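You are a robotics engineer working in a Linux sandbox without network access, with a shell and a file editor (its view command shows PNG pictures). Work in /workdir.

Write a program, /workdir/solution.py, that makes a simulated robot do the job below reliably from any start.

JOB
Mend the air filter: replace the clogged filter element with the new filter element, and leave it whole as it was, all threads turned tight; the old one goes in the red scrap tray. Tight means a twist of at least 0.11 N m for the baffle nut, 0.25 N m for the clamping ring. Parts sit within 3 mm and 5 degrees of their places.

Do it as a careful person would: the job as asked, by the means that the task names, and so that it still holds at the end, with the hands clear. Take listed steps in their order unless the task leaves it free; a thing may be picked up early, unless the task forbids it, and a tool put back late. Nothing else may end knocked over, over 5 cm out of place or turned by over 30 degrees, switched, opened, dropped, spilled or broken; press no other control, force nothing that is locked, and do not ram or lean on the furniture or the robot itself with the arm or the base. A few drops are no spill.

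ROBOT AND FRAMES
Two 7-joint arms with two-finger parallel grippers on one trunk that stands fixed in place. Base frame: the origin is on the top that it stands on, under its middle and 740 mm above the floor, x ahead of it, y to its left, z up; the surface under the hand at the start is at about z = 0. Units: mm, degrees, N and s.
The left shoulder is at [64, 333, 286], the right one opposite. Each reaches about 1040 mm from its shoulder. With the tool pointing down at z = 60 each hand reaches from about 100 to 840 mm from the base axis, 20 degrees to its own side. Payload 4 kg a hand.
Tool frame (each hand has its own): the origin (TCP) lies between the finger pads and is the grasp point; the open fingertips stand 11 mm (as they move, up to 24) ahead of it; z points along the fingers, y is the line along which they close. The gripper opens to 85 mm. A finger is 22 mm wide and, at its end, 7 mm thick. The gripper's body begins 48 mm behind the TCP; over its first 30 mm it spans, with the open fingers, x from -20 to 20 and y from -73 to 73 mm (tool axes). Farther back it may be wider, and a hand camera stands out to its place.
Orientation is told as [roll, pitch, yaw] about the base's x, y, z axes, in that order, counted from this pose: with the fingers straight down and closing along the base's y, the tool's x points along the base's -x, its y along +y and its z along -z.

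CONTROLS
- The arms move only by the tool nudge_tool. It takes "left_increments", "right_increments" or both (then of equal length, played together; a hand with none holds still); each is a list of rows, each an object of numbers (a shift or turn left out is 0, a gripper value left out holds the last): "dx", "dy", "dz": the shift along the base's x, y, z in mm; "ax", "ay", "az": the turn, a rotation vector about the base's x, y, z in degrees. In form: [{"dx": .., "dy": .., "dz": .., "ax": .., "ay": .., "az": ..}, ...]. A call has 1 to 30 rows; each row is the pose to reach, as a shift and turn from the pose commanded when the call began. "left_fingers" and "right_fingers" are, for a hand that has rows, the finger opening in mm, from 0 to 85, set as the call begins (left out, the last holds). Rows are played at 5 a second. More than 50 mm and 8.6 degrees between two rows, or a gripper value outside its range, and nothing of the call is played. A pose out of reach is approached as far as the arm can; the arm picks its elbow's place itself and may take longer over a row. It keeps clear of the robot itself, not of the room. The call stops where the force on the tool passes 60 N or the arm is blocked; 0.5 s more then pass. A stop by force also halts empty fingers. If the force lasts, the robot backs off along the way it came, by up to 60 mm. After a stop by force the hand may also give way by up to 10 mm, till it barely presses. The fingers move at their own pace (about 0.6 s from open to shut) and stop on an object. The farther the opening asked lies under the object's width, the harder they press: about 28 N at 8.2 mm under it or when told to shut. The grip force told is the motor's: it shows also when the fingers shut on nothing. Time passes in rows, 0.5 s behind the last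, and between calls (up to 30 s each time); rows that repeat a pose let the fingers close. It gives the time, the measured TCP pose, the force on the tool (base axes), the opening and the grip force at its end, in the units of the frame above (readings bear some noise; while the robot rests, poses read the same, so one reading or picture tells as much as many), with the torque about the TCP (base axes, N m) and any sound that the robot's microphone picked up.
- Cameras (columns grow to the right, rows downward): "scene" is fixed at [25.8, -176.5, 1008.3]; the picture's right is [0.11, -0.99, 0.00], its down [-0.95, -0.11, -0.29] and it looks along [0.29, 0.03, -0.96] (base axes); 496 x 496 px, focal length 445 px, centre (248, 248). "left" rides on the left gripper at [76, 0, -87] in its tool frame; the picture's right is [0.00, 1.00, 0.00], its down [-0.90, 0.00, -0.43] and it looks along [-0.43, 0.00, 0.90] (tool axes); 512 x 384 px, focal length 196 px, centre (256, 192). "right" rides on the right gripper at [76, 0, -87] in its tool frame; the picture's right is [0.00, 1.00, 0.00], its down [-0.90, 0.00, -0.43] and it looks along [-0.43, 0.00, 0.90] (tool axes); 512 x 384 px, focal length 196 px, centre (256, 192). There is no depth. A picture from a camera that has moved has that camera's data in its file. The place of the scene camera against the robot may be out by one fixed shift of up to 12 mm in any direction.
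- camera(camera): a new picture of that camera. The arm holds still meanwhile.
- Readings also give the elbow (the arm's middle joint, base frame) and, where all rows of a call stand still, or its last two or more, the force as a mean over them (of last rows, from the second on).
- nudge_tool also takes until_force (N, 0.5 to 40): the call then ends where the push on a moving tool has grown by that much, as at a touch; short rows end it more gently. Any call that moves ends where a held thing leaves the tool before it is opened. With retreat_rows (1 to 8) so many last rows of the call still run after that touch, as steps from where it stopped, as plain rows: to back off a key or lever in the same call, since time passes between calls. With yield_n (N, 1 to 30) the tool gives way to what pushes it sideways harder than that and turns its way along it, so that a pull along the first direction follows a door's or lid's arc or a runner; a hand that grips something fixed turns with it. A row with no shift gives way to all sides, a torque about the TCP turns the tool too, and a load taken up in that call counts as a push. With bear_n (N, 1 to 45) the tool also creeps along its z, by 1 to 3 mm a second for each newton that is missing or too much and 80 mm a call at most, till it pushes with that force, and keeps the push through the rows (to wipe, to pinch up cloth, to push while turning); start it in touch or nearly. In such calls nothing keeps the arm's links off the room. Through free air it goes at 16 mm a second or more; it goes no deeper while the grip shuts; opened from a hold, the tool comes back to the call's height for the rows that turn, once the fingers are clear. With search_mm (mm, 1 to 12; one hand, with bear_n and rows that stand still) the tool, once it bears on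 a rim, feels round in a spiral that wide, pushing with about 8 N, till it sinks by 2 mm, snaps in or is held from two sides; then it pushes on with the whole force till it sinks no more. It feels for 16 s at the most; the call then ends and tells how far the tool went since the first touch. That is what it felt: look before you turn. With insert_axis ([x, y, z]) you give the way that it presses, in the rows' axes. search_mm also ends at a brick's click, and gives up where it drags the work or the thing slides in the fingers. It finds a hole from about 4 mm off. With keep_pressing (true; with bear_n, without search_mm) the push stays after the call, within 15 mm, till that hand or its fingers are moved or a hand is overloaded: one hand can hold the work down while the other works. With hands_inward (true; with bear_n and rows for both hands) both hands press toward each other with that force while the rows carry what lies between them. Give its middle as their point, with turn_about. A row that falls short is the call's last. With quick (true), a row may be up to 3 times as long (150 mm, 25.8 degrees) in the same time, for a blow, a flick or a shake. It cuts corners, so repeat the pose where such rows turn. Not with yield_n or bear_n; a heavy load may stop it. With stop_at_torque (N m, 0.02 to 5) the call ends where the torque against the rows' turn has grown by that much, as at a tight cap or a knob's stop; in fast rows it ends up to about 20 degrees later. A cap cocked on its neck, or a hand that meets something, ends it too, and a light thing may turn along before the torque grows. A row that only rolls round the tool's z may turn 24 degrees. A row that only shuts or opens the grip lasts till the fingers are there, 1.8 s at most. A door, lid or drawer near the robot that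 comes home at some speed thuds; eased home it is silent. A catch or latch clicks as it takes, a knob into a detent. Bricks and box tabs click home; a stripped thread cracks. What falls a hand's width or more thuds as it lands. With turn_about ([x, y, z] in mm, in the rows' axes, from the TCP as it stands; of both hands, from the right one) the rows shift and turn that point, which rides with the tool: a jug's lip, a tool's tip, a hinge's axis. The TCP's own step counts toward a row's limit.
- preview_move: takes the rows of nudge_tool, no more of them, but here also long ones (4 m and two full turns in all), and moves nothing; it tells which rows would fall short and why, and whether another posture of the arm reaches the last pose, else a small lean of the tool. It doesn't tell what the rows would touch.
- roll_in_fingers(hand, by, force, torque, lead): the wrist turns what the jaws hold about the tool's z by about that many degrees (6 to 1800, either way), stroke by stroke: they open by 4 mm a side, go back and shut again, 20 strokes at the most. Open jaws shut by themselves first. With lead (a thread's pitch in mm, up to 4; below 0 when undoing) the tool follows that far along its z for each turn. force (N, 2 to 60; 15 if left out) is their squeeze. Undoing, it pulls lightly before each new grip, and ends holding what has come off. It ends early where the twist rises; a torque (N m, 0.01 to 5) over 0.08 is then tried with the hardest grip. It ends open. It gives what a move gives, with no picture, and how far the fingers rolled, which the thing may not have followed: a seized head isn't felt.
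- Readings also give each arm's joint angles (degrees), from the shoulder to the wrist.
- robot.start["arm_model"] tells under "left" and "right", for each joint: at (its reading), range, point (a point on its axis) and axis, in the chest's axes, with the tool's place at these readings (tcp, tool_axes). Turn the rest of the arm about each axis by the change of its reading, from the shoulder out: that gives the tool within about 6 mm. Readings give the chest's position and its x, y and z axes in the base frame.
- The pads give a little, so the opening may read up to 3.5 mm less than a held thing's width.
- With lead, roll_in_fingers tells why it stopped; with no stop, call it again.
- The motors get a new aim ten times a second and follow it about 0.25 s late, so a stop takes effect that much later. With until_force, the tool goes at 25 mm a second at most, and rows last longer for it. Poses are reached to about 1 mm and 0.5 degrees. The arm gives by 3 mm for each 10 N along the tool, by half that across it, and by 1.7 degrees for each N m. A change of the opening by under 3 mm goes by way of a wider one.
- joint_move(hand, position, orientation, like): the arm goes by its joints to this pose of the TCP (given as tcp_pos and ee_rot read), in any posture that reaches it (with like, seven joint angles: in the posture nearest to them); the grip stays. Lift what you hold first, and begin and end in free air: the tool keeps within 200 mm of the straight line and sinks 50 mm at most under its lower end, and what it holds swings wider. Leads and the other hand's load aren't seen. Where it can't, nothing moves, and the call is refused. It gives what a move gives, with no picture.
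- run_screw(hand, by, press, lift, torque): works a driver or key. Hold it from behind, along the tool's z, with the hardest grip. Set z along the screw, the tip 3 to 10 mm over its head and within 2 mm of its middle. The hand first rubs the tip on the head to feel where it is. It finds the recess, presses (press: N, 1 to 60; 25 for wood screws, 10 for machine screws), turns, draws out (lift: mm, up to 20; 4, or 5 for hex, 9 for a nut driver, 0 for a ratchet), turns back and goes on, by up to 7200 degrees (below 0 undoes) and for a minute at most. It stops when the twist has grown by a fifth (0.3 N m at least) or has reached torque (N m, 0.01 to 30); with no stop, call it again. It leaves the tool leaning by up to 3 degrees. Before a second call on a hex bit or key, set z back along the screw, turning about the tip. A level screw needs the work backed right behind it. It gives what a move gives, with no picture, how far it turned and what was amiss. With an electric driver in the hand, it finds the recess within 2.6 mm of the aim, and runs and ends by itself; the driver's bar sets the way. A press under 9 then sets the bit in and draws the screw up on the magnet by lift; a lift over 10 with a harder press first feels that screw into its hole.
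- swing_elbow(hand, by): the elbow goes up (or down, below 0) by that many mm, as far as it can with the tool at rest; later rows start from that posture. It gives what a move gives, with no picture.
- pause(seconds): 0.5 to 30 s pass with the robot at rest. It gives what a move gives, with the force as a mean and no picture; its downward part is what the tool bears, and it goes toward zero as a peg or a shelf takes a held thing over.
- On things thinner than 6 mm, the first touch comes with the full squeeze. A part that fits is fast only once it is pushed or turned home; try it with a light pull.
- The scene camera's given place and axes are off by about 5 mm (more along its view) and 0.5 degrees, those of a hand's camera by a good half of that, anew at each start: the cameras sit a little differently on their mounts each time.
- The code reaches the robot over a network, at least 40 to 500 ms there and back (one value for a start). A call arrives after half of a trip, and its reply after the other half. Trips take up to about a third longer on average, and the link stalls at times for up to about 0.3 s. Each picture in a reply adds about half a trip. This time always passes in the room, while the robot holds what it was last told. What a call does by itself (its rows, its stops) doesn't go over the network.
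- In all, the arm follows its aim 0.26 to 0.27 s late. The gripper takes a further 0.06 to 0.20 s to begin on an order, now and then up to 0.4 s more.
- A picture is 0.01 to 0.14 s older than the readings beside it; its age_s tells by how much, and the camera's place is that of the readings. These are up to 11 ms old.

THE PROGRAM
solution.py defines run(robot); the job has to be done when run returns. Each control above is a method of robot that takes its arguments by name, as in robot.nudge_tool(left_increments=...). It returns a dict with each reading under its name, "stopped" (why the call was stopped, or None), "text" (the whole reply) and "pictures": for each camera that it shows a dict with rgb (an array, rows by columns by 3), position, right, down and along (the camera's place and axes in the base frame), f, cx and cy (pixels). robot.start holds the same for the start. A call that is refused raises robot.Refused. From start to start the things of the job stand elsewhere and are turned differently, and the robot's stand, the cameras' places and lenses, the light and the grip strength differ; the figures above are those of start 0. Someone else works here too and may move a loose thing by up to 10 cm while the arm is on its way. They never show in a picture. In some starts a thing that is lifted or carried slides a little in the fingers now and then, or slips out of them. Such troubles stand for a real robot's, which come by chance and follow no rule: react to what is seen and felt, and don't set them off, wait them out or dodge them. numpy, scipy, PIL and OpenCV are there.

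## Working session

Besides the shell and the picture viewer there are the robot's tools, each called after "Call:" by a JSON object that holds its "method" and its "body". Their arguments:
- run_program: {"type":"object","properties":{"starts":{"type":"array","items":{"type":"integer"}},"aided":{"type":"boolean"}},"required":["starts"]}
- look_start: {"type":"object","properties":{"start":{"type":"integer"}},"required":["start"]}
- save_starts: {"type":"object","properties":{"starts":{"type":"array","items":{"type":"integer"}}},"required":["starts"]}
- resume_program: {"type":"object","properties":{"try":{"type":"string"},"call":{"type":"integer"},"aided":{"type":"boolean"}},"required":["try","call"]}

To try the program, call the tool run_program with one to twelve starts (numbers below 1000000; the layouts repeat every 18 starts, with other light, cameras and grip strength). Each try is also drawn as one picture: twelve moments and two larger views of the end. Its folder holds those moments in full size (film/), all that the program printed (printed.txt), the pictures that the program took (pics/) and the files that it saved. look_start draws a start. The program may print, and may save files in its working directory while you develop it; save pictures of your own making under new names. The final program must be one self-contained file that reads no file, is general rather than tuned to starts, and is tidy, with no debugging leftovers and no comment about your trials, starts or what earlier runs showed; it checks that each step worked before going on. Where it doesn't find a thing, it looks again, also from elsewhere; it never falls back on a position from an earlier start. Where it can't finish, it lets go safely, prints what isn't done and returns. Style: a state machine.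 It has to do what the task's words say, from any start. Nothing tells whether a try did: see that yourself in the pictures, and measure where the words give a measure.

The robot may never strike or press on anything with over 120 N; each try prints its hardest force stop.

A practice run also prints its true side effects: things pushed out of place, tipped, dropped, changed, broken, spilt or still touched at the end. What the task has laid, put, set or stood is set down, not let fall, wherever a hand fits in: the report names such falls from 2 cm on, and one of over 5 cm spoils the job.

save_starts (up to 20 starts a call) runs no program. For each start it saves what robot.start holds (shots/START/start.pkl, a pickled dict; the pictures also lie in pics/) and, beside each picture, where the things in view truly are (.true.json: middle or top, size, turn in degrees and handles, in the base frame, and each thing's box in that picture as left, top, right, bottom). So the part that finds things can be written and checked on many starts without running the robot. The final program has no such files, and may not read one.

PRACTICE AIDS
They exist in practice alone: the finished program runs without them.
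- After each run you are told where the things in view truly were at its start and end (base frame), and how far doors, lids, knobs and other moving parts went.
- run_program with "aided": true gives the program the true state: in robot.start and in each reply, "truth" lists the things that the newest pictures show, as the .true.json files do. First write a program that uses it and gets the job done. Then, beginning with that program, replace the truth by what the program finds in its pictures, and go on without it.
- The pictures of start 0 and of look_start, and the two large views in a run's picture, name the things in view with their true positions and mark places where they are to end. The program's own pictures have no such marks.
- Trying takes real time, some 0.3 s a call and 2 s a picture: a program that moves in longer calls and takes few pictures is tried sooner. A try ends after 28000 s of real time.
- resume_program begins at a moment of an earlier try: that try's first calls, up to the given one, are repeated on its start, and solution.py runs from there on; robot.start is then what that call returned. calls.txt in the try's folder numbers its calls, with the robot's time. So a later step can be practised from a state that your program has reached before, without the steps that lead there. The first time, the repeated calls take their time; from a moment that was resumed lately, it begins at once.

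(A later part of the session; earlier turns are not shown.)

```bash
cd /workdir; cat src/h_job* src/z_run*; cat dev/foot.py; cat dev/x4.py; cat dev/lg
```

```text
# ---------------------------------------------------------------- the job

RING_TILT, RING_HEIGHT, RING_WIDTH, RING_PITCH = 62.0, 78.0, 59.0, 2.0
RING_STROKE = (-63.0, 2.0)
NUT_STROKES, NUT_PITCH = ((15.0, 155.0), (25.0, 135.0), (40.0, 120.0)), 1.0
THREAD_LENGTH = 6.5
RING_TWIST, NUT_TWIST = 0.5, 0.17
SIDE_POSTURE = (50.0, -8.0, 122.0, 41.0, -60.0, 5.0)
ATTEMPTS, MOST_STEPS = 5, 70

# Where the survey looks from: toward the shoulder and to its right from the filter, the height, and the turn.
SURVEY = ((130.0, 70.0, 330.0, -83.0), (110.0, 40.0, 300.0, 0.0), (30.0, 0.0, 205.0, 0.0), (20.0, 0.0, 205.0, 77.0),
          (20.0, 0.0, 205.0, 152.0), (130.0, 10.0, 300.0, 110.0), (150.0, 170.0, 330.0, 75.0))
FURTHER_SURVEY = ((60.0, 80.0, 215.0, 30.0), (60.0, 60.0, 215.0, -60.0), (70.0, 0.0, 215.0, -130.0),
                  (110.0, -60.0, 215.0, -30.0), (110.0, -60.0, 215.0, 50.0))


class Job(Worker):
    """The state machine. Each state does one step and checks it; the next follows from where the parts then are."""

    def __init__(self, robot):
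        super().__init__(robot)
        self.failures = []
        self.upright_posture = self.stroke = None
        self.at_side = self.twisted = False
        self.ring_rise = self.nut_rise = 0.0
        self.ring_free = self.ring_tight = self.nut_tight = False

    def run(self):
        state = self.next_state()
        for _ in range(MOST_STEPS):
            if state is None:
                break
            try:
                state()
                state = self.next_state()
            except (Trouble, self.robot.Refused, ValueError) as trouble:
                print(f"{state.__name__}: {trouble}")
                self.failures.append(state.__name__)
                self.twisted |= isinstance(trouble, NoWay) and self.upright_posture is not None
                state = self.recover if self.failures.count(state.__name__) < ATTEMPTS else None
        self.finish()

    def next_state(self):
        if self.bench is None:
            return self.survey
        if self.stray():
            return self.retrieve
        if self.twisted:
            return self.untwist
        if self.awkward:
            return self.move_awkward
        if self.fallen():
            return self.stand_up
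        if self.old.place not in ("tray", "gone"):
            if self.stack.place == "filter":
                return self.remove_stack if self.ring_free else self.undo_ring
            return self.remove_nut if self.nut.place == "filter" else self.scrap_old
        if self.new.place != "filter":
            return self.fit_new
        if not self.nut_tight:
            return self.tighten_nut if self.nut.place == "filter" else self.start_nut
        if not self.ring_tight:
            return self.tighten_ring if self.stack.place == "filter" else self.fit_stack
        return None

    def stray(self):
        return next((part for part in self.parts if part.place == "astray"), None)

    def fallen(self):
        return next((part for part in (self.stack, self.nut, self.new)
                     if part.place == "bench" and part.seen.shape.lean), None)

    def finish(self):
        """Leaves the hand empty and clear, and tells what isn't done."""
        left = [words for done, words in ((self.old.place == "tray", "the clogged element is not in the scrap tray"),
                                          (self.new.place == "filter", "the new element is not in the filter"),
                                          (self.nut_tight, "the baffle nut has not been tightened on it"),
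                                          (self.ring_tight, "the clamping ring has not been tightened again"))
                if not done]
        if left or self.at_side:
            for step in (self.recover, self.put_down_here, self.withdraw):
                try:
                    step()
                except (Trouble, self.robot.Refused, ValueError) as trouble:
                    print(f"{step.__name__}: {trouble}")
        print("Not done: " + "; ".join(left) + "." if left else "The filter is mended.")

    def put_down_here(self):
        if self.held:
            self.hand.go(self.hand.aim.level(10.0), step=5.0, until_force=4.0)
            self.let_go("astray", flat(self.hand.aim.at))

    def withdraw(self):
        if self.bench and not self.at_side and not self.held:
            self.travel(self.over_filter())

    # -- survey

    def survey(self):
        """Finds the filter, the tray and the new element, and learns where the bench is bare."""
        self.other.go(Pose(self.other.shoulder + [70.0, -390.0, 145.0], -45.0))
        rough = self.sight_filter()
        views = list(self.views_round(rough, SURVEY))
        plate = find_filter(views, rough.at, 60.0)
        if plate is None or len(views) < 4:
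            raise Trouble("the filter is not to be seen from close by")
        self.plate, self.mount = calibrate(views, plate)
        for part in (self.stack, self.nut, self.old):
            self.put(part, "filter", self.seat(part))
        self.tray = self.new.seen = None
        self.find_loose_things(views)
        further = self.views_round(self.plate, FURTHER_SURVEY)
        while not (self.tray and self.new.seen):
            views.append(next(further, None))
            if views[-1] is None:
                raise Trouble(f"the {'new element' if self.tray else 'scrap tray'} is not to be seen")
            self.find_loose_things(views[-1:])
        self.bench = Bench(self.plate, views, self.tray.bodies() + self.new.seen.bodies())

    def sight_filter(self):
        """The filter's rough place, from the fixed camera or else from the hand's as it goes along the bench."""
        middle, span, plate = np.array([350.0, 0.0, 0.0]), 600.0, None
        if len(self.failures) % 2 == 0:
            plate = find_filter([View(self.robot.camera(camera="scene")["pictures"]["scene"])], middle, span)
        for y, yaw in product((-120.0, 60.0, 240.0), (90.0, 0.0)):
            pose = Pose(np.array([300.0, y, 350.0]), yaw)
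            if plate is None and self.hand.can_follow([pose]):
                self.hand.go(pose, rest=1)
                plate = find_filter([self.look()], middle, span)
        if plate is None:
            raise Trouble("the filter is not to be seen")
        return plate

    def views_round(self, plate, viewpoints):
        facing = self.facing(plate.at)
        for near, aside, height, turn in viewpoints:
            point = self.beside(plate.at + near * heading(facing) + aside * heading(facing - 90.0))
            pose = Pose(point + UP * height, facing + turn)
            if self.hand.can_follow([pose]):
                self.hand.go(pose, rest=2, fingers=85.0)
                yield self.look()

    def find_loose_things(self, views):
        def best(shape):
            found = [found for view in views for found in search(view, [shape], self.plate.at, 260.0, self.things())]
            return max((one for one in found if one.score > SURE), key=lambda one: one.score, default=None)

        self.tray, self.new.seen = self.tray or best(TRAY), self.new.seen or best(NEW_ELEMENT)

    # -- the clamping ring, which the hand takes from the side

    def at_ring(self, turn, back=5.0, up=0.0):
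        yaw = self.facing(self.plate.at) + turn
        return Pose(self.plate.at + back * heading(yaw) + UP * (RING_HEIGHT + self.ring_rise + up), yaw, RING_TILT)

    def over_filter(self):
        facing = self.facing(self.plate.at)
        return Pose(self.beside(self.plate.at + 60.0 * heading(facing)) + UP * 230.0, facing - 15.0)

    def reach_for_ring(self):
        self.travel(self.over_filter())
        self.hand.fingers(85.0, rest=1)
        if self.upright_posture is None:
            self.upright_posture = self.hand.read("joint angles")
        entry = self.at_ring(-23.0, 90.0, 125.0)
        wrist = entry.at - WRIST_BEHIND * entry.axes()[:, 2]
        self.at_side = True
        self.hand.jump(entry, (-bearing(wrist - self.hand.shoulder),) + SIDE_POSTURE)
        self.hand.go(self.at_ring(-23.0, 70.0, 32.0), step=30.0, rest=1)
        self.hand.settle(1.0)
        if self.hand.go(self.at_ring(-23.0), step=5.0, rest=1, until_force=8.0):
            raise Trouble("the fingers met something on their way to the ring")
        self.hand.settle(1.0)

    def leave_ring(self):
        if self.hand.aim.at[2] < RING_HEIGHT + 80.0:
            self.hand.fingers(80.0)
            if apart(self.hand.aim.at, self.plate.at) < 20.0:
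                self.swing_round_ring(-23.0)
            self.hand.go(self.at_ring(-23.0, 70.0, 32.0), step=20.0, fingers=85.0)
            self.hand.go(self.at_ring(-23.0, 90.0, 150.0))
        self.hand.jump(self.over_filter(), self.upright_posture)
        self.at_side = False

    def swing_round_ring(self, turn, step=8.0, up=0.0, wait=0, **options):
        start = self.hand.aim.yaw - self.facing(self.plate.at)
        turns = np.linspace(start, turn, max(1, math.ceil(abs(turn - start) / step)) + 1)[1:]
        return self.hand.play([self.hand.aim] * wait + [self.at_ring(value, up=up) for value in turns], **options)

    def grip_ring(self, turn):
        self.swing_round_ring(turn, step=8.3, wait=3, fingers=75.0)
        if abs(self.hand.fingers(RING_WIDTH - 10.0, rest=1) - RING_WIDTH) > 3.5:
            raise Trouble("the fingers did not close on the ring")

    def unscrew_ring(self):
        low, high = RING_STROKE
        for _ in range(26):
            self.grip_ring(low)
            self.ring_rise = min(THREAD_LENGTH, self.ring_rise + RING_PITCH * (high - low) / 360.0)
            self.swing_round_ring(high)
            if self.ring_rise > THREAD_LENGTH - 1.2 and not self.is_fast():
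                return
        raise Trouble("the ring does not come off its thread")

    def undo_ring(self):
        self.reach_for_ring()
        self.unscrew_ring()
        self.ring_free = True
        self.leave_ring()

    def tighten_ring(self):
        self.reach_for_ring()
        low, high = RING_STROKE
        for _ in range(30):
            self.grip_ring(high)
            start, step = self.hand.aim.yaw, 8.0 if self.ring_rise > 1.9 else 5.0
            stiff = self.swing_round_ring(low, step, up=-0.75, stop_at_torque=0.25)
            gained = start - self.hand.aim.yaw
            self.ring_rise = max(0.0, self.ring_rise - RING_PITCH * gained / 360.0)
            if stiff and self.ring_rise < 2.2:
                self.grip_ring(high - 20.0)
                self.ring_tight = self.swing_round_ring(high - 49.0, step=1.0, stop_at_torque=RING_TWIST)
                if self.ring_tight:
                    self.leave_ring()
                    return
            elif stiff and gained < 20.0:
                self.unscrew_ring()
                self.put(self.stack, "astray")
                raise Trouble("the ring went on askew")
        raise Trouble("the ring does not come tight")

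    # -- the baffle nut, which the hand takes from above

    def at_nut(self, turn, up=0.0):
        seen = Sighting(NUT, self.seat(self.nut) + UP * (self.nut_rise + up))
        return gripping(seen, self.facing(self.plate.at) + turn)

    def nut_stroke(self):
        """The longest stroke on the nut for which the arm has room."""
        for low, high in NUT_STROKES:
            if self.way_to(self.at_nut(low, HOVER), self.space(), then=[self.at_nut(low), self.at_nut(high)]):
                return low, high
        raise Trouble("the hand has no room to turn the baffle nut")

    def reach_for_nut(self, turn):
        self.hand.fingers(self.nut.opening, rest=1)
        self.travel(self.at_nut(turn, HOVER))
        self.close_on(self.nut, self.at_nut(turn))

    def open_round_nut(self, turn):
        start = replace(self.at_nut(turn), yaw=self.hand.aim.yaw)
        self.hand.play([start] * 3 + between(start, self.at_nut(turn), turn=23.5), fingers=36.0)

    def grip_nut(self, turn):
        self.open_round_nut(turn)
        if abs(self.hand.fingers(NUT.width - 12.0, rest=1) - NUT.width) > 3.0:
            raise Trouble("the fingers did not close on the baffle nut")

    def unscrew_nut(self):
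        """Turns the gripped nut off its thread and lifts it."""
        low, high = self.stroke
        for _ in range(int(3200.0 / (high - low))):
            self.nut_rise = min(THREAD_LENGTH, self.nut_rise + NUT_PITCH * (high - low) / 360.0)
            self.hand.go(self.at_nut(high), turn=8.5 if self.nut_rise < 0.5 else 20.0, rest=1)
            self.put(self.nut, "filter", self.seat(self.nut) + UP * self.nut_rise)
            if self.nut_rise > THREAD_LENGTH - 1.2 and self.lift(self.nut, self.nut.lift - self.nut_rise):
                return
            self.grip_nut(low)
        raise Trouble("the baffle nut does not come off its thread")

    def remove_nut(self):
        self.stroke = self.stroke or self.nut_stroke()
        self.reach_for_nut(self.stroke[0])
        self.unscrew_nut()
        self.park()

    def start_nut(self):
        low, high = self.stroke
        seat = self.seat(self.nut)
        self.take_from_bench(self.nut, lambda: self.grasps(self.nut, [seat], tilts=(0.0,)))
        pose, _ = self.bring_over([seat], yaws=[self.facing(self.plate.at) + high])
        self.seat_held(pose.raised(self.nut_rise), early=16.0)
        start = self.hand.aim
        self.hand.go(replace(start.raised(-1.2), yaw=start.yaw - (high - low)), turn=10.0, rest=1)
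        if not self.is_fast():
            raise Trouble("the baffle nut does not take the thread")
        self.nut_rise -= NUT_PITCH * (high - low) / 360.0
        self.held = None
        self.put(self.nut, "filter", seat)

    def tighten_nut(self):
        low, high = self.stroke
        if np.linalg.norm(self.hand.aim.at - self.at_nut(high).at) > 10.0:
            self.reach_for_nut(high)
        for _ in range(int(3200.0 / (high - low))):
            self.grip_nut(high)
            start, turn = self.hand.aim.yaw, 20.0 if self.nut_rise > 1.4 else 10.0
            stiff = self.hand.go(self.at_nut(low, -0.75), turn=turn, stop_at_torque=0.1)
            gained = start - self.hand.aim.yaw
            self.nut_rise = max(0.0, self.nut_rise - NUT_PITCH * gained / 360.0)
            if (stiff and self.nut_rise < 2.0) or self.nut_rise == 0.0:
                self.open_round_nut(high - 30.0)
                self.nut_tight = self.hand.tighten(90.0, NUT_PITCH, NUT_TWIST)
                if self.nut_tight:
                    self.hand.fingers(self.nut.opening, rest=1)
                    self.hand.go(self.hand.aim.raised(HOVER), step=15.0)
                    return
            elif stiff and gained < 30.0:
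                self.grip_nut(low)
                self.unscrew_nut()
                raise Trouble("the baffle nut went on askew")
        raise Trouble("the baffle nut does not come tight")

    # -- the parts that are only lifted and set down

    def remove_stack(self):
        if not self.take_from_filter(self.stack, self.free_spots(self.stack)[:3]):
            self.ring_free = False
            raise Trouble("the ring still holds the bowl")
        self.park()

    def tray_spots(self):
        towards = heading(self.facing(self.tray.at))
        return [self.tray.at + UP * TRAY_FLOOR + shift * towards for shift in (0.0, 12.0)]

    def bring_over_tray(self):
        """Carries the held part over the tray, following the tray if a look shows that it has been moved."""
        for _ in range(4):
            known, target = self.tray, self.bring_over(self.tray_spots())
            found = self.spot_tray(self.look())
            if found and apart(found.at, known.at) < 7.0:
                return target
            self.locate_tray()
            if apart(self.tray.at, known.at) < 7.0:
                return self.bring_over(self.tray_spots())
        raise Trouble("the scrap tray does not stay where it is seen")

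    def scrap_old(self):
        self.locate_tray()
        if self.old.place == "bench":
            self.take_from_bench(self.old, lambda: self.grasps(self.old, self.tray_spots()))
        elif not self.take_from_filter(self.old, self.tray_spots()):
            raise Trouble("the clogged element does not come away")
        pose, spot = self.bring_over_tray()
        if self.lower(pose) > 13.0:
            raise Trouble("the clogged element does not reach the tray's floor")
        self.let_go("tray", spot)

    def fit_part(self, part, landmark, proud, early):
        """Sets a part on the filter, and sees that its landmark then stands on the filter's axis."""
        seat = self.seat(part)
        self.take_from_bench(part, lambda: self.grasps(part, [seat]))
        pose, _ = self.bring_over([seat])
        self.seat_held(pose.raised(proud), early)
        self.let_go("filter", seat)
        found = fit(self.look(), Sighting(landmark, seat))
        if found.score > SURE and apart(found.at, seat) > 3.5:
            self.put(part, "astray")
            raise Trouble(f"the {part.name} stands beside its seat")

    def fit_new(self):
        self.fit_part(self.new, NEW_ELEMENT, 0.0, 14.0)

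    def fit_stack(self):
        self.fit_part(self.stack, NIPPLE, 1.4, 20.0)

    # -- when a step has gone wrong

    def recover(self):
        """Leaves the hand empty and free to move; a part that is still in it is set down."""
        if self.at_side:
            self.leave_ring()
            return
        if self.held:
            part = self.held.part
            self.hand.fingers(self.hand.opening)
            if not self.slipped() and not self.is_fast():
                self.park()
                return
            if self.slipped():
                self.put(part, "astray", flat(self.hand.aim.at))
            else:
                self.put(part, "filter", self.seat(part))
            self.held = None
        self.hand.fingers(float(np.clip(self.hand.read("width") + 20.0, 44.0, 85.0)))
        if self.in_reach(self.hand.aim.raised(20.0)):
            self.hand.go(self.hand.aim.raised(20.0), step=10.0)

    def retrieve(self):
        """Looks for a stray part where it left the hand and then all round. If it is nowhere, it is on the filter."""
        part, facing = self.stray(), self.facing(self.plate.at)
        if part is self.old and self.failures.count("retrieve") >= 2:
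            part.place, part.seen = "gone", None
            return
        ring = [self.plate.at + 170.0 * heading(facing + turn) for turn in range(0, 360, 60)]
        for near, looks in [(part.seen.at, 3)] + [(point, 1) for point in ring]:
            if self.sight(part, near, looks):
                in_tray = part is self.old and part.seen.at[2] == TRAY_FLOOR
                self.put(part, "tray" if in_tray else "bench")
                return
        self.put(part, "astray", self.seat(part) + UP * (self.nut_rise if part is self.nut else 0.0))
        if not self.take_from_filter(part, self.free_spots(part)[:3]):
            self.put(part, "filter")
            raise Trouble(f"the {part.name} holds fast on the filter")
        self.park()

    def untwist(self):
        """Brings the arm back to the posture in which it works from above."""
        self.twisted = False
        with suppress(NoWay):
            self.travel(self.over_filter())
        if np.abs(self.hand.read("joint angles") - self.upright_posture).max() > 25.0:
            self.hand.go(self.hand.aim.level(max(self.hand.aim.at[2], 200.0)))
            self.hand.jump(self.over_filter(), self.upright_posture)

    def move_awkward(self):
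        """Takes a part that the hand could not get at for its step in any other way, and parks it."""
        part, self.awkward = self.awkward, None
        self.take_from_bench(part, lambda: self.grasps(part, self.free_spots(part)[:3]))
        self.park()

    def stand_up(self):
        """Turns a fallen part about the fingers' closing line, or else lays it so that the next grip can."""
        part, self.twisted = self.fallen(), True
        grip = self.take_from_bench(
            part, lambda: [pose for _, pose in self.turning_grasps(part, self.space(without=(part,)))])
        with suppress(NoWay):
            self.set_down(tilts=righting_tilts(part, grip))
            return
        for lie in self.handy_lies(part):
            facing = self.facing(lie.at)
            with suppress(NoWay):
                self.set_down([lie.at], yaws=[facing + wrap(grip.yaw + lie.yaw - part.seen.yaw - facing)])
                return
        raise Trouble(f"there is no room to stand the {part.name} up")


def run(robot):
    Job(robot).run()


# ---- dev logging
_run = run
RESUME = globals().get('RESUME')
def run(robot):
    import sys, traceback, time, builtins, pickle, io, base64, zlib
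    log = open('log.txt', 'w')
    last = {}
    SKIP = ('run', '_nudge', 'play', 'go', '<module>', 'call', '<lambda>', '_run_module_as_main', '_run_code', 'main', 'wrapped', '<genexpr>')
    def f1(v): return str([round(float(a), 1) for a in v]).replace(' ', '')
    class Proxy:
        start = robot.start; Refused = robot.Refused; n = RESUME[2] if RESUME else 0
        def __getattr__(self, name):
            def call(**kw):
                who = [f.name for f in traceback.extract_stack()[:-1] if f.name not in SKIP]
                who = '>'.join(who[-3:]); Proxy.n += 1
                try: r = getattr(robot, name)(**kw)
                except Exception as e:
                    print(Proxy.n, who, name, 'REFUSED', e, file=log, flush=True); raise
                if name == 'preview_move':
                    if 'short' in r['text']: print(Proxy.n, who, 'preview', r['text'][:150], file=log, flush=True)
                    return r
                ch = []
                for x in r.get('truth', []):
                    if 'centre' in x and any(k in x['name'] for k in ('filter', 'nut', 'ring', 'guard', 'scrap')):
                        v = [int(a) for a in (*x['centre'], x['yaw'], x['tilt'])]
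                        if last.get(x['name']) != v: ch.append(x['name'].split()[0][:3] + x['name'].split()[-1][:3] + str(v).replace(' ', '')); last[x['name']] = v
                if name == 'camera':
                    print(Proxy.n, who, 'PIC', *ch, file=log, flush=True); return r
                ex = [l[:90] for l in r['text'].split('\n') if not l.startswith(('left_', 'right', 'chest', 'time_s', 'left joints', ' '))]
                print(Proxy.n, int(r['time_s']), who, f1(r['left_tcp_pos']), f1(r['left_ee_rot']), 'w', r['left_width'], 'F', f1(r['left_force']), 'Tz', r['left_ft_torque'][2], *ch, *ex, file=log, flush=True)
                return r
            return call
    globals()['print'] = lambda *a, **k: (builtins.print(*a, **k), None if 'file' in k else builtins.print('##', *a, file=log, flush=True))
    globals()['note'] = lambda *a: builtins.print('##', *a, file=log, flush=True)
    proxy = Proxy()
    names = {id(v): k for k, v in globals().items() if isinstance(v, (Shape, type)) and getattr(v, '__module__', Shape.__module__) == Shape.__module__}
    class P(pickle.Pickler):
        def persistent_id(self, o): return 'robot' if o is proxy else names.get(id(o))
    class U(pickle.Unpickler):
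        def persistent_load(self, k): return proxy if k == 'robot' else globals()[k]
    def checkpoint(name):
        plain = getattr(Job, name)
        def wrapped(self):
            note('STATE', name, 'after call', Proxy.n)
            keep = self.hand.reply, self.other.reply
            self.hand.reply, self.other.reply = ({k: v for k, v in r.items() if k not in ('pictures', 'truth', 'arm_model')} for r in keep)
            try:
                b = io.BytesIO(); P(b).dump(self); open(f'state_{Proxy.n}_{name}.pkl', 'wb').write(zlib.compress(b.getvalue()))
            except Exception as e: note('no checkpoint', e)
            self.hand.reply, self.other.reply = keep
            return plain(self)
        wrapped.__name__ = name
        setattr(Job, name, wrapped)
    for name in ('survey', 'undo_ring', 'remove_stack', 'remove_nut', 'retrieve', 'stand_up', 'untwist', 'move_awkward', 'scrap_old', 'fit_new', 'start_nut', 'tighten_nut', 'fit_stack', 'tighten_ring', 'finish', 'recover', 'give_up'):
        if hasattr(Job, name): checkpoint(name)
    for name in ('go_over',):
        def costed(self, part, poses, plain=Worker.go_over):
            pose = plain(self, part, poses); sp = self.space(without=(part,))
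            note('take', part.name[:5], 'lean', part.seen.shape.lean, f1(part.seen.at), round(part.seen.yaw), 'score', round(part.seen.score, 2), 'cost', round(sp.crowding(hand_balls(pose, part.opening))), 'of', len(poses)); return pose
        Worker.go_over = costed
    def sighted(self, part, near, looks, plain=Worker.sight):
        ok = plain(self, part, near, looks)
        if part.place == 'astray' or not ok: note('sight', part.name[:5], ok, 'lean', part.seen.shape.lean, f1(part.seen.at), round(part.seen.yaw), round(part.seen.score, 2))
        return ok
    Worker.sight = sighted
    try:
        if RESUME:
            job = U(io.BytesIO(zlib.decompress(base64.b64decode(RESUME[0])))).load()
            if 'patch_job' in globals(): patch_job(job)
            first = [getattr(job, RESUME[1])]; plain_next = job.next_state
            def once():
                del job.next_state
                return first[0]
            job.next_state = once
            job.run()
        else:
            _run(proxy)
    except Exception:
        note(traceback.format_exc()); raise


import random
_follow = Worker.follow
PLAN = {}
def follow(self, way):
    if 'rnd' not in PLAN:
        PLAN['rnd'] = rnd = random.Random(float(self.robot.start['left_tcp_pos'][0]) + SEED)
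        PLAN['drops'] = rnd.sample(CHOICES, NDROPS)
    if self.held and not self.held.part.seen.shape.lean:
        part = self.held.part
        key = part.name[:3] + str(int(self.old.place in ('tray', 'gone')))
        if key in PLAN['drops']:
            PLAN['drops'].remove(key)
            grip = self.hand.opening
            if key[:3] != 'baf' and PLAN['rnd'].random() < 0.7:
                spots = self.free_spots(part); PLAN['rnd'].shuffle(spots)
                pose, spot = self.bring_over(spots, tilts=[self.hand.aim.tilt + 58.0, 58.0])
                self.hand.go(pose.raised(12.0)); note('FORCED TIP', key, self.hand.aim.at.round())
                self.hand.fingers(self.held.width + 30, rest=6); self.hand.go(pose.raised(70.0))
            else:
                corners = [self.hand.aim] + way
                line = [pose for pair in zip(corners, corners[1:]) for pose in between(*pair, 30.0)]
                k = PLAN['rnd'].randrange(1, max(2, len(line) - 2))
                self.hand.play(line[:k]); note('FORCED DROP', key, self.hand.aim.at.round())
                self.hand.play(line[k:k + 4] + [line[k:k + 4][-1]] * 4, fingers=self.held.width + 14)
            self.hand.fingers(grip)
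            self.check_held()
    _follow(self, way)
Worker.follow = follow
SEED, NDROPS, CHOICES = 1, 2, ['bow0', 'baf0', 'clo0', 'new1', 'baf1', 'bow1']
#!/bin/bash
# lg RUN [from] [to] : compact log
f=$(ls -d /workdir/runs/$1*/ | head -1)log.txt
awk -v a=${2:-0} -v b=${3:-99999} '{ if ($1+0>0) n=$1+0; if (n>=a && n<=b) print }' $f | cut -c1-${W:-190}
```

```bash
cd /workdir; for d in runs/025_*; do echo "== $d"; grep -E "tighten_nut>tighten|rose to the torque" $d/log.txt | tail -1 | cut -c1-260; grep -E "tighten_ring>swing_round_ring" $d/log.txt | tail -2 | cut -c1-260; done; ls runs/025_start123; cat runs/025_start123/printed.txt; grep -n "beside" runs/025_start123/log.txt
```

```text
== runs/025_start108
366 700 tighten_nut>tighten [200.5,-249.6,127.1] [-0.1,-0.1,-144.7] w 34.4 F [-0.6,0.2,-0.4] Tz 0.01 fingers rolled: 11.0 strokes: 2 stopped: the twist at the wrist rose to the torque asked for
450 897 tighten_ring>swing_round_ring [202.4,-245.4,78.1] [0.3,62.1,65.4] w 59.3 F [2.0,-2.8,1.0] Tz -0.14 stopped in row 10 (left hand): the torque grew by the amount asked; the commanded pose is 
453 909 tighten_ring>swing_round_ring [202.3,-245.6,79.1] [0.2,62.2,64.8] w 58.3 F [0.1,-1.9,-0.5] Tz -0.54 stopped in row 24 (left hand): the torque grew by the amount asked; the commanded pose is 
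== runs/025_start109
284 593 tighten_nut>tighten [197.7,-251.9,126.3] [-0.2,0.5,-138.9] w 34.5 F [-0.2,0.7,-0.1] Tz 0.0 fingers rolled: 9.0 strokes: 3 stopped: the twist at the wrist rose to the torque asked for
366 775 tighten_ring>swing_round_ring [202.4,-244.9,78.1] [0.2,61.9,65.0] w 58.5 F [2.2,-0.3,1.4] Tz -0.18 stopped in row 10 (left hand): the torque grew by the amount asked; the commanded pose is 
369 782 tighten_ring>swing_round_ring [201.2,-244.2,79.4] [-0.4,62.1,77.5] w 58.2 F [-0.8,-0.7,0.2] Tz -0.02 stopped in row 11 (left hand): the torque grew by the amount asked; the commanded pose is 
== runs/025_start111
295 599 tighten_nut>tighten [199.3,-250.6,126.8] [0.2,-0.2,-138.2] w 34.6 F [-0.4,0.5,0.2] Tz 0.0 fingers rolled: 9.0 strokes: 3 stopped: the twist at the wrist rose to the torque asked for
376 774 tighten_ring>swing_round_ring [200.4,-246.0,76.2] [0.1,61.8,82.5] w 59.3 F [3.1,-0.6,2.1] Tz -0.4 stopped in row 6 (left hand): the torque grew by the amount asked; the commanded pose is n
379 787 tighten_ring>swing_round_ring [201.4,-247.2,77.2] [0.2,62.1,61.3] w 58.3 F [1.1,-0.8,2.1] Tz -0.49 stopped in row 28 (left hand): the torque grew by the amount asked; the commanded pose is 
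== runs/025_start112
303 620 tighten_nut>tighten [199.3,-250.4,125.5] [-0.2,0.0,-139.9] w 34.5 F [-0.3,0.4,-0.1] Tz 0.01 fingers rolled: 1.0 strokes: 2 stopped: the twist at the wrist rose to the torque asked for
392 809 tighten_ring>swing_round_ring [203.2,-244.6,76.9] [0.9,62.0,61.6] w 59.0 F [1.6,0.0,0.7] Tz -0.36 stopped in row 11 (left hand): the torque grew by the amount asked; the commanded pose is 
395 816 tighten_ring>swing_round_ring [201.1,-243.2,77.2] [0.8,61.9,82.1] w 59.0 F [-1.8,0.4,0.6] Tz -0.05 stopped in row 6 (left hand): the torque grew by the amount asked; the commanded pose is n
== runs/025_start114
295 603 tighten_nut>tighten [199.7,-250.6,126.0] [-0.1,0.9,-139.2] w 34.2 F [-0.5,0.0,-0.3] Tz -0.01 fingers rolled: 0.0 strokes: 3 stopped: the twist at the wrist rose to the torque asked for
378 784 tighten_ring>swing_round_ring [203.4,-246.3,77.2] [0.7,62.0,46.7] w 59.2 F [-0.9,-1.8,-0.1] Tz -0.25 stopped in row 13 (left hand): the torque grew by the amount asked; the commanded pose is 
381 790 tighten_ring>swing_round_ring [200.8,-244.4,77.8] [1.0,61.8,83.3] w 58.5 F [1.0,-0.5,1.5] Tz 0.13 stopped in row 5 (left hand): the torque grew by the amount asked; the commanded pose is n
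== runs/025_start115
289 570 tighten_nut>tighten [200.2,-299.9,126.4] [-0.1,0.4,-138.9] w 35.0 F [0.3,0.5,0.9] Tz 0.0 fingers rolled: 1.0 strokes: 2 stopped: the twist at the wrist rose to the torque asked for
371 767 tighten_ring>swing_round_ring [201.5,-296.1,77.7] [-0.3,62.0,67.5] w 58.8 F [2.9,-3.2,-0.7] Tz -0.13 stopped in row 9 (left hand): the torque grew by the amount asked; the commanded pose is n
374 773 tighten_ring>swing_round_ring [200.7,-294.9,78.3] [0.2,62.1,82.0] w 59.4 F [-0.5,0.1,-0.6] Tz 0.02 stopped in row 6 (left hand): the torque grew by the amount asked; the commanded pose is n
== runs/025_start116
276 551 tighten_nut>tighten [199.4,-200.4,127.7] [0.3,0.2,-140.5] w 35.0 F [0.6,0.7,-0.1] Tz -0.02 fingers rolled: 1.0 strokes: 2 stopped: the twist at the wrist rose to the torque asked for
356 740 tighten_ring>swing_round_ring [202.0,-195.3,77.8] [0.1,61.9,69.0] w 59.1 F [0.9,-1.9,0.5] Tz -0.24 stopped in row 9 (left hand): the torque grew by the amount asked; the commanded pose is n
359 746 tighten_ring>swing_round_ring [200.5,-194.7,78.4] [-0.4,62.1,83.4] w 58.5 F [-0.8,1.7,2.3] Tz -0.5 stopped in row 6 (left hand): the torque grew by the amount asked; the commanded pose is n
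== runs/025_start118
288 673 tighten_nut>tighten [199.9,-200.4,127.8] [-0.2,0.1,-134.0] w 34.3 F [0.0,-0.8,0.3] Tz -0.02 fingers rolled: 2.0 strokes: 2 stopped: the twist at the wrist rose to the torque asked for
369 874 tighten_ring>swing_round_ring [201.0,-197.0,77.3] [0.0,61.8,73.5] w 58.2 F [4.3,-1.4,0.3] Tz -0.36 stopped in row 8 (left hand): the torque grew by the amount asked; the commanded pose is n
372 888 tighten_ring>swing_round_ring [201.8,-196.2,77.8] [0.1,61.9,62.8] w 58.4 F [-0.7,0.0,1.8] Tz -0.27 stopped in row 27 (left hand): the torque grew by the amount asked; the commanded pose is 
== runs/025_start119
282 597 tighten_nut>tighten [199.7,-300.2,126.2] [0.1,0.5,-145.4] w 34.3 F [0.9,-0.9,-0.8] Tz 0.01 fingers rolled: 10.0 strokes: 2 stopped: the twist at the wrist rose to the torque asked for
361 776 tighten_ring>swing_round_ring [204.4,-296.0,77.2] [-0.1,61.9,42.1] w 58.3 F [0.7,-2.8,0.0] Tz -0.18 stopped in row 13 (left hand): the torque grew by the amount asked; the commanded pose is 
364 782 tighten_ring>swing_round_ring [201.3,-294.3,77.5] [0.6,62.0,83.1] w 59.1 F [-3.0,0.3,0.3] Tz 0.25 stopped in row 4 (left hand): the torque grew by the amount asked; the commanded pose is n
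== runs/025_start122
285 600 tighten_nut>tighten [197.9,-301.1,126.8] [0.0,-0.2,-151.6] w 34.4 F [0.9,-0.1,-0.1] Tz -0.04 fingers rolled: 11.0 strokes: 2 stopped: the twist at the wrist rose to the torque asked for
380 819 tighten_ring>swing_round_ring [199.7,-298.8,77.2] [-0.6,62.1,104.2] w 58.3 F [1.7,-5.0,0.7] Tz -0.25 stopped in row 2 (left hand): the torque grew by the amount asked; the commanded pose is n
383 824 tighten_ring>swing_round_ring [200.7,-297.0,77.7] [-0.3,62.0,82.8] w 58.5 F [0.1,0.9,0.5] Tz -0.5 stopped in row 5 (left hand): the torque grew by the amount asked; the commanded pose is n
== runs/025_start123
291 624 tighten_nut>tighten [198.6,-251.0,126.2] [0.0,1.0,-147.7] w 34.3 F [0.3,0.3,-0.2] Tz -0.01 fingers rolled: 9.0 strokes: 3 stopped: the twist at the wrist rose to the torque asked for
450 950 tighten_ring>swing_round_ring [201.2,-245.8,78.4] [-0.4,62.0,72.0] w 58.4 F [3.5,-0.4,0.0] Tz -0.37 stopped in row 8 (left hand): the torque grew by the amount asked; the commanded pose is n
453 961 tighten_ring>swing_round_ring [201.2,-247.2,79.2] [-0.4,62.1,63.8] w 58.5 F [-2.1,1.5,0.5] Tz 0.74 stopped in row 25 (left hand): the torque grew by the amount asked; the commanded pose is 
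== runs/025_start124
303 631 tighten_nut>tighten [196.5,-352.4,127.0] [-0.4,-0.3,-148.8] w 34.5 F [-0.6,0.5,-0.1] Tz 0.01 fingers rolled: 2.0 strokes: 2 stopped: the twist at the wrist rose to the torque asked for
392 820 tighten_ring>swing_round_ring [199.7,-345.6,77.3] [-0.5,62.1,94.6] w 58.8 F [-0.7,-1.8,-0.5] Tz -0.1 stopped in row 4 (left hand): the torque grew by the amount asked; the commanded pose is n
395 828 tighten_ring>swing_round_ring [201.0,-346.2,78.4] [0.1,62.2,74.6] w 58.9 F [-1.5,-0.1,-0.4] Tz 0.29 stopped in row 12 (left hand): the torque grew by the amount asked; the commanded pose is 
calls.txt
film
film.png
log.txt
pics
printed.txt
solution.py
state_0_survey.pkl
state_110_remove_nut.pkl
state_179_scrap_old.pkl
state_199_fit_new.pkl
state_221_start_nut.pkl
state_23_undo_ring.pkl
state_244_tighten_nut.pkl
state_293_fit_stack.pkl
state_316_recover.pkl
state_318_retrieve.pkl
state_367_fit_stack.pkl
state_392_tighten_ring.pkl
state_458_finish.pkl
state_93_remove_stack.pkl
fit_stack: the bowl with its guard and ring stands beside its seat
The filter is mended.
306:## fit_stack: the bowl with its guard and ring stands beside its seat
```

```bash
cd /workdir; for s in 109 112 114 119 123; do echo "== $s"; grep -E "tighten_ring" runs/025_start$s/log.txt | tail -17 | cut -c1-170 | head -13; done
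```

```text
== 109
358 755 tighten_ring>grip_ring>swing_round_ring [199.1,-245.3,78.8] [0.0,62.3,105.8] w 75.4 F [0.1,0.2,0.1] Tz -0.02
359 756 tighten_ring>grip_ring>fingers [198.6,-245.3,78.8] [-0.1,62.3,105.7] w 58.6 F [-1.5,0.3,0.2] Tz 0.04
360 759 tighten_ring>swing_round_ring [203.5,-246.8,78.6] [-0.2,61.9,40.3] w 58.6 F [2.3,-5.3,0.6] Tz -0.04
361 763 tighten_ring>grip_ring>swing_round_ring [198.2,-245.0,78.7] [0.2,62.1,105.9] w 74.9 F [0.6,0.8,0.2] Tz 0.02
362 764 tighten_ring>grip_ring>fingers [198.5,-244.8,78.7] [0.0,62.1,105.8] w 58.6 F [0.5,0.7,1.3] Tz 0.03
363 767 tighten_ring>swing_round_ring [204.0,-246.5,78.6] [-0.1,61.8,40.5] w 58.6 F [3.3,-5.6,0.7] Tz -0.01
364 771 tighten_ring>grip_ring>swing_round_ring [198.0,-244.3,78.2] [0.1,61.9,105.9] w 74.8 F [1.3,-0.1,0.9] Tz -0.07
365 772 tighten_ring>grip_ring>fingers [198.3,-244.4,78.3] [0.0,61.9,105.8] w 58.5 F [0.5,-0.3,0.3] Tz -0.02
366 775 tighten_ring>swing_round_ring [202.4,-244.9,78.1] [0.2,61.9,65.0] w 58.5 F [2.2,-0.3,1.4] Tz -0.18 stopped in row 10 (left hand): the torque grew by the amount as
367 777 tighten_ring>grip_ring>swing_round_ring [201.1,-244.1,79.3] [0.2,62.2,86.6] w 75.5 F [0.2,-0.3,-0.4] Tz 0.02
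368 778 tighten_ring>grip_ring>fingers [200.5,-244.1,79.6] [-0.3,61.9,86.1] w 58.2 F [0.2,1.0,2.0] Tz 0.31
369 782 tighten_ring>swing_round_ring [201.2,-244.2,79.4] [-0.4,62.1,77.5] w 58.2 F [-0.8,-0.7,0.2] Tz -0.02 stopped in row 11 (left hand): the torque grew by the amount 
370 784 tighten_ring>leave_ring>fingers [201.3,-244.2,79.3] [-0.4,62.1,77.5] w 80.9 F [0.1,0.6,0.5] Tz 0.01
== 112
384 789 tighten_ring>grip_ring>swing_round_ring [198.8,-243.8,77.7] [0.7,61.9,106.1] w 75.2 F [0.6,-0.2,-0.6] Tz 0.0
385 790 tighten_ring>grip_ring>fingers [198.6,-244.3,77.6] [0.6,61.9,106.1] w 58.8 F [1.3,1.2,1.9] Tz -0.01
386 793 tighten_ring>swing_round_ring [204.6,-245.9,77.3] [0.8,61.7,41.1] w 58.8 F [3.4,-3.4,-0.3] Tz -0.03
387 797 tighten_ring>grip_ring>swing_round_ring [199.0,-243.6,78.2] [0.5,62.2,106.0] w 74.9 F [0.5,-0.1,0.0] Tz -0.02
388 798 tighten_ring>grip_ring>fingers [198.5,-243.6,77.8] [0.6,62.2,106.2] w 59.3 F [-1.2,1.9,0.9] Tz 0.01
389 801 tighten_ring>swing_round_ring [204.7,-246.0,77.4] [0.8,61.9,41.4] w 59.3 F [5.1,-5.6,0.2] Tz 0.0
390 806 tighten_ring>grip_ring>swing_round_ring [198.2,-244.1,77.0] [0.6,61.9,105.9] w 75.4 F [-0.1,-0.8,-0.2] Tz 0.0
391 807 tighten_ring>grip_ring>fingers [198.3,-244.1,77.1] [0.6,61.9,105.9] w 59.0 F [1.4,0.3,1.1] Tz 0.05
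392 809 tighten_ring>swing_round_ring [203.2,-244.6,76.9] [0.9,62.0,61.6] w 59.0 F [1.6,0.0,0.7] Tz -0.36 stopped in row 11 (left hand): the torque grew by the amount ask
393 811 tighten_ring>grip_ring>swing_round_ring [200.9,-243.6,78.5] [0.6,62.0,85.6] w 75.0 F [-0.2,0.3,0.8] Tz -0.01
394 813 tighten_ring>grip_ring>fingers [200.7,-243.2,77.2] [0.7,62.0,85.8] w 59.0 F [0.5,-0.2,-0.3] Tz 0.26
395 816 tighten_ring>swing_round_ring [201.1,-243.2,77.2] [0.8,61.9,82.1] w 59.0 F [-1.8,0.4,0.6] Tz -0.05 stopped in row 6 (left hand): the torque grew by the amount ask
396 817 tighten_ring>leave_ring>fingers [201.1,-243.2,77.1] [0.8,61.9,82.2] w 80.5 F [0.5,0.1,0.3] Tz -0.02
== 114
370 763 tighten_ring>grip_ring>swing_round_ring [199.4,-243.2,78.5] [0.5,61.7,105.9] w 75.2 F [0.6,0.4,0.5] Tz 0.0
371 764 tighten_ring>grip_ring>fingers [198.8,-245.1,80.1] [0.7,61.8,106.4] w 59.5 F [-1.8,-0.9,1.7] Tz -0.07
372 767 tighten_ring>swing_round_ring [204.2,-246.5,79.9] [0.7,62.0,41.3] w 59.5 F [-0.5,-4.6,4.5] Tz -0.02
373 771 tighten_ring>grip_ring>swing_round_ring [200.4,-243.1,78.5] [0.4,61.7,106.0] w 75.3 F [0.3,0.4,-0.4] Tz -0.03
374 772 tighten_ring>grip_ring>fingers [198.6,-245.3,78.6] [0.4,62.2,106.0] w 59.2 F [-1.5,-1.8,0.5] Tz -0.05
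375 776 tighten_ring>swing_round_ring [203.9,-246.7,78.4] [0.6,62.0,41.1] w 59.2 F [-1.3,-4.4,2.5] Tz 0.03
376 780 tighten_ring>grip_ring>swing_round_ring [199.3,-244.1,77.6] [0.5,61.8,105.9] w 75.3 F [-0.1,0.2,0.0] Tz 0.0
377 781 tighten_ring>grip_ring>fingers [198.6,-245.2,77.5] [0.6,61.8,106.3] w 59.2 F [-2.9,-0.9,-0.1] Tz -0.05
378 784 tighten_ring>swing_round_ring [203.4,-246.3,77.2] [0.7,62.0,46.7] w 59.2 F [-0.9,-1.8,-0.1] Tz -0.25 stopped in row 13 (left hand): the torque grew by the amount 
379 787 tighten_ring>grip_ring>swing_round_ring [200.2,-243.5,76.9] [1.1,61.8,86.3] w 75.1 F [0.3,0.0,0.2] Tz -0.04
380 788 tighten_ring>grip_ring>fingers [200.5,-244.4,77.8] [1.1,61.8,86.3] w 58.5 F [-0.4,0.6,-0.3] Tz -0.04
381 790 tighten_ring>swing_round_ring [200.8,-244.4,77.8] [1.0,61.8,83.3] w 58.5 F [1.0,-0.5,1.5] Tz 0.13 stopped in row 5 (left hand): the torque grew by the amount aske
382 792 tighten_ring>leave_ring>fingers [200.8,-244.4,77.8] [1.0,61.8,83.3] w 80.7 F [0.7,-0.2,1.0] Tz 0.03
== 119
353 755 tighten_ring>grip_ring>swing_round_ring [199.0,-294.2,78.6] [0.5,61.9,105.0] w 75.3 F [0.0,-0.3,0.2] Tz -0.02
354 757 tighten_ring>grip_ring>fingers [198.7,-294.4,78.5] [0.3,61.9,104.8] w 59.4 F [-0.3,0.4,-0.9] Tz -0.04
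355 760 tighten_ring>swing_round_ring [204.6,-296.5,78.4] [0.1,61.9,39.4] w 59.4 F [-0.8,-2.2,2.6] Tz -0.02
356 763 tighten_ring>grip_ring>swing_round_ring [199.4,-293.8,78.5] [0.6,61.9,105.1] w 75.0 F [-0.6,-0.1,-0.2] Tz 0.0
357 765 tighten_ring>grip_ring>fingers [198.6,-294.4,78.5] [0.6,62.0,105.0] w 58.8 F [-1.9,-0.2,0.9] Tz -0.02
358 768 tighten_ring>swing_round_ring [204.5,-296.1,78.1] [0.4,61.9,39.9] w 58.8 F [-1.5,-3.0,1.8] Tz -0.01
359 771 tighten_ring>grip_ring>swing_round_ring [199.5,-293.8,77.4] [0.0,62.1,104.5] w 74.7 F [0.1,-0.1,0.3] Tz -0.05
360 773 tighten_ring>grip_ring>fingers [198.8,-294.3,77.5] [0.0,62.1,104.4] w 58.3 F [-1.5,0.8,-0.2] Tz -0.01
361 776 tighten_ring>swing_round_ring [204.4,-296.0,77.2] [-0.1,61.9,42.1] w 58.3 F [0.7,-2.8,0.0] Tz -0.18 stopped in row 13 (left hand): the torque grew by the amount a
362 779 tighten_ring>grip_ring>swing_round_ring [201.2,-293.9,77.5] [0.3,62.0,85.8] w 75.4 F [-0.4,0.1,0.4] Tz -0.02
363 780 tighten_ring>grip_ring>fingers [201.0,-294.3,77.6] [0.4,62.0,85.8] w 59.1 F [0.0,1.6,1.8] Tz 0.12
364 782 tighten_ring>swing_round_ring [201.3,-294.3,77.5] [0.6,62.0,83.1] w 59.1 F [-3.0,0.3,0.3] Tz 0.25 stopped in row 4 (left hand): the torque grew by the amount aske
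365 784 tighten_ring>leave_ring>fingers [201.3,-294.3,77.5] [0.6,62.1,83.1] w 79.9 F [0.1,0.0,0.4] Tz -0.01
== 123
442 930 tighten_ring>grip_ring>swing_round_ring [199.2,-245.8,78.7] [0.2,61.9,105.5] w 75.1 F [0.4,-0.1,0.2] Tz 0.02
443 931 tighten_ring>grip_ring>fingers [198.9,-246.0,79.4] [0.1,62.0,105.5] w 58.4 F [-2.0,-0.2,0.1] Tz 0.03
444 935 tighten_ring>swing_round_ring [203.3,-247.2,78.9] [0.2,61.8,40.6] w 58.4 F [2.0,-2.6,2.4] Tz -0.06
445 939 tighten_ring>grip_ring>swing_round_ring [198.4,-245.3,78.5] [0.3,61.9,105.8] w 74.8 F [0.0,-0.2,0.0] Tz 0.01
446 940 tighten_ring>grip_ring>fingers [198.7,-245.4,79.3] [0.0,61.9,105.6] w 58.5 F [1.3,2.4,-0.3] Tz -0.02
447 943 tighten_ring>swing_round_ring [203.6,-247.0,78.9] [-0.1,61.8,40.3] w 58.5 F [1.0,-3.8,3.3] Tz 0.05
448 947 tighten_ring>grip_ring>swing_round_ring [198.6,-245.8,77.6] [-0.1,62.1,105.3] w 74.7 F [0.5,-0.7,-0.5] Tz -0.02
449 948 tighten_ring>grip_ring>fingers [198.8,-245.7,78.4] [-0.3,62.2,105.2] w 58.4 F [2.2,0.7,1.2] Tz 0.04
450 950 tighten_ring>swing_round_ring [201.2,-245.8,78.4] [-0.4,62.0,72.0] w 58.4 F [3.5,-0.4,0.0] Tz -0.37 stopped in row 8 (left hand): the torque grew by the amount as
451 952 tighten_ring>grip_ring>swing_round_ring [201.3,-244.8,78.7] [0.1,62.0,87.0] w 74.8 F [-0.9,0.6,0.2] Tz 0.01
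452 953 tighten_ring>grip_ring>fingers [200.3,-244.8,78.6] [0.2,62.0,87.0] w 59.0 F [-2.5,0.6,0.9] Tz 0.43
453 961 tighten_ring>swing_round_ring [201.2,-247.2,79.2] [-0.4,62.1,63.8] w 58.5 F [-2.1,1.5,0.5] Tz 0.74 stopped in row 25 (left hand): the torque grew by the amount as
454 963 tighten_ring>leave_ring>fingers [201.2,-247.2,79.2] [-0.4,62.1,63.8] w 80.8 F [0.1,-0.1,-0.6] Tz 0.01
```

```bash
cd /workdir; W=200 dev/lg 025_start123 293 345; tail -5 runs/025_start123/calls.txt | cut -c1-400; ls runs/025_start123/pics | tail -30; ls dev
```

```text
293 627 tighten_nut [198.8,-250.8,173.1] [0.1,1.0,-147.7] w 42.3 F [-0.2,0.3,0.4] Tz 0.0
## STATE fit_stack after call 293
295 630 sight>views_of>follow [192.0,-155.5,205.4] [0.0,25.3,144.8] w 42.3 F [-0.2,-0.1,0.1] Tz 0.02
296 sight>views_of>look PIC
297 631 costed>go_over>fingers [192.1,-155.5,205.2] [0.0,25.2,144.8] w 62.6 F [0.0,-0.3,-0.1] Tz 0.03
299 634 costed>go_over>follow [330.0,-250.2,134.2] [0.1,1.0,115.0] w 62.6 F [-0.7,0.5,0.5] Tz 0.01
## take bowl  lean 0.0 [328.4,-252.5,0.0] 0 score 0.85 cost 0 of 36
300 fit_part>take_from_bench>look PIC
301 635 fit_stack>fit_part>take_from_bench [328.2,-250.8,134.4] [0.1,1.1,115.0] w 62.6 F [-0.3,0.3,-0.1] Tz -0.01
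302 636 take_from_bench>close_on>settle [327.0,-251.5,132.9] [0.0,0.3,115.0] w 62.6 F [-0.2,-0.6,0.2] Tz -0.01
303 639 fit_part>take_from_bench>close_on [325.0,-251.7,84.9] [0.0,0.3,115.0] w 62.6 F [0.4,1.0,0.1] Tz -0.01
304 640 take_from_bench>close_on>settle [326.3,-252.4,87.8] [0.0,0.4,114.5] w 62.6 F [0.8,-1.1,0.2] Tz 0.02
305 641 take_from_bench>close_on>settle [327.7,-252.1,86.3] [0.0,-0.4,114.5] w 62.6 F [0.5,0.4,0.1] Tz 0.01
306 643 take_from_bench>close_on>fingers [327.7,-252.1,86.6] [0.0,-0.3,114.5] w 39.5 F [0.3,-0.4,0.2] Tz 0.0
307 644 fit_part>take_from_bench>lift [328.6,-252.1,96.6] [0.0,-0.3,114.5] w 39.5 F [-0.2,0.2,-0.8] Tz 0.01
308 646 fit_part>take_from_bench>lift [327.0,-252.7,133.0] [0.0,-0.4,114.5] w 39.5 F [0.4,-0.4,-0.3] Tz 0.0
310 649 fit_part>bring_over>follow [198.0,-251.1,218.7] [0.0,-0.2,118.3] w 39.5 F [-0.4,0.2,-0.3] Tz 0.0
311 650 seat_held>lower>settle [198.9,-251.2,216.4] [-0.1,-0.2,118.8] w 39.5 F [0.1,0.1,-0.8] Tz 0.01
312 652 fit_part>seat_held>lower [202.1,-251.8,185.7] [-0.1,-0.2,118.7] w 39.5 F [0.4,-0.1,-0.8] Tz -0.02 stopped in row 8 (left hand): the force on the tool changed by as much as was asked; the c
313 672 fit_part>seat_held>feel [202.2,-253.5,153.0] [0.4,-0.1,118.6] w 39.5 F [0.5,-0.5,5.4] Tz 0.0 the left tool went since the first touch: [0.2, -1.3, -2.2]
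314 674 fit_part>let_go>fingers [202.3,-253.5,153.0] [0.4,-0.1,118.6] w 62.9 F [-0.4,0.0,0.4] Tz -0.01
315 676 fit_stack>fit_part>let_go [202.0,-252.4,194.2] [0.0,-0.4,118.6] w 62.9 F [-0.2,0.0,-0.5] Tz 0.0
316 fit_stack>fit_part>look PIC
## fit_stack: the bowl with its guard and ring stands beside its seat
## STATE recover after call 316
317 677 recover>fingers [202.1,-252.4,194.0] [0.0,-0.4,118.6] w 83.6 F [0.2,-0.2,0.3] Tz 0.0
318 678 recover [201.5,-253.1,213.7] [0.0,-0.4,118.6] w 83.6 F [-0.2,0.2,0.3] Tz 0.01
## STATE retrieve after call 318
320 681 sight>views_of>follow [157.7,-86.7,202.5] [-0.1,23.6,103.5] w 83.6 F [0.3,-0.4,0.6] Tz 0.0
321 sight>views_of>look PIC
323 687 sight>views_of>follow [197.8,-247.5,199.4] [0.4,-0.5,-16.3] w 83.6 F [0.2,0.6,0.2] Tz 0.0
324 sight>views_of>look PIC
326 695 sight>views_of>follow [227.5,-153.0,199.3] [0.5,-0.5,142.2] w 83.6 F [0.0,0.7,0.1] Tz -0.01
327 699 sight>views_of>follow [198.3,-247.6,199.6] [0.2,-0.4,-106.5] w 83.6 F [0.2,0.7,0.3] Tz -0.01
328 sight>views_of>look PIC
## sight bowl  False lean 0.0 [199.1,-250.2,60.0] 0 0.0
330 703 sight>views_of>follow [143.2,-136.1,200.2] [0.3,-0.5,-106.5] w 83.6 F [-0.4,0.6,0.0] Tz -0.01
331 sight>views_of>look PIC
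## sight bowl  False lean 0.0 [199.1,-250.2,60.0] 0 0.0
333 711 sight>views_of>follow [227.7,-152.9,199.5] [0.1,-0.4,89.8] w 83.6 F [0.0,0.2,0.6] Tz 0.01
334 714 sight>views_of>follow [83.3,-175.6,202.3] [0.2,-0.4,27.4] w 83.6 F [0.4,0.0,-0.3] Tz 0.0
335 sight>views_of>look PIC
## sight bowl  False lean 0.0 [199.1,-250.2,60.0] 0 0.0
336 views_of>way_to>can_follow preview left hand would fall short: row 3, 4 (row 3: the arm would meet the other arm; short by 38.0 mm and 5.0 degrees; another posture of the arm reaches th
338 720 sight>views_of>follow [216.1,-285.4,198.1] [0.2,23.4,31.1] w 83.6 F [-0.4,0.4,-0.3] Tz 0.02
339 sight>views_of>look PIC
## sight bowl  False lean 0.0 [199.1,-250.2,60.0] 0 0.0
341 724 sight>views_of>follow [271.1,-308.4,199.9] [0.4,-0.7,73.6] w 83.6 F [0.2,0.0,0.6] Tz -0.02
342 sight>views_of>look PIC
## sight bowl  False lean 0.0 [199.1,-250.2,60.0] 0 0.0
344 729 sight>views_of>follow [338.5,-247.0,200.5] [0.2,-0.1,115.7] w 83.6 F [-0.3,0.9,-0.1] Tz 0.0
345 sight>views_of>look PIC
## sight bowl  False lean 0.0 [199.1,-250.2,60.0] 0 0.0
454 963.0 s nudge_tool
455 964.2 s nudge_tool
456 965.6 s nudge_tool
457 966.8 s nudge_tool
458 975.0 s joint_move
346_left.json
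346_left.png
364_left.json
364_left.png
369_left.json
369_left.png
372_left.json
372_left.png
376_left.json
376_left.png
379_left.json
379_left.png
384_left.json
384_left.png
388_left.json
388_left.png
391_left.json
391_left.png
394_left.json
394_left.png
397_left.json
397_left.png
417_left.json
417_left.png
420_left.json
420_left.png
424_left.json
424_left.png
443_left.json
443_left.png
base.py
build.sh
e1.py
e10.py
e11.py
e12.py
e2.py
e3.py
e4.py
e5.py
e6.py
e7.py
e8.py
e9.py
ed.py
foot.py
kin.py
lg
lib.py
mont.py
resume.sh
vis.py
x1.py
x2.py
x3.py
x4.py
```

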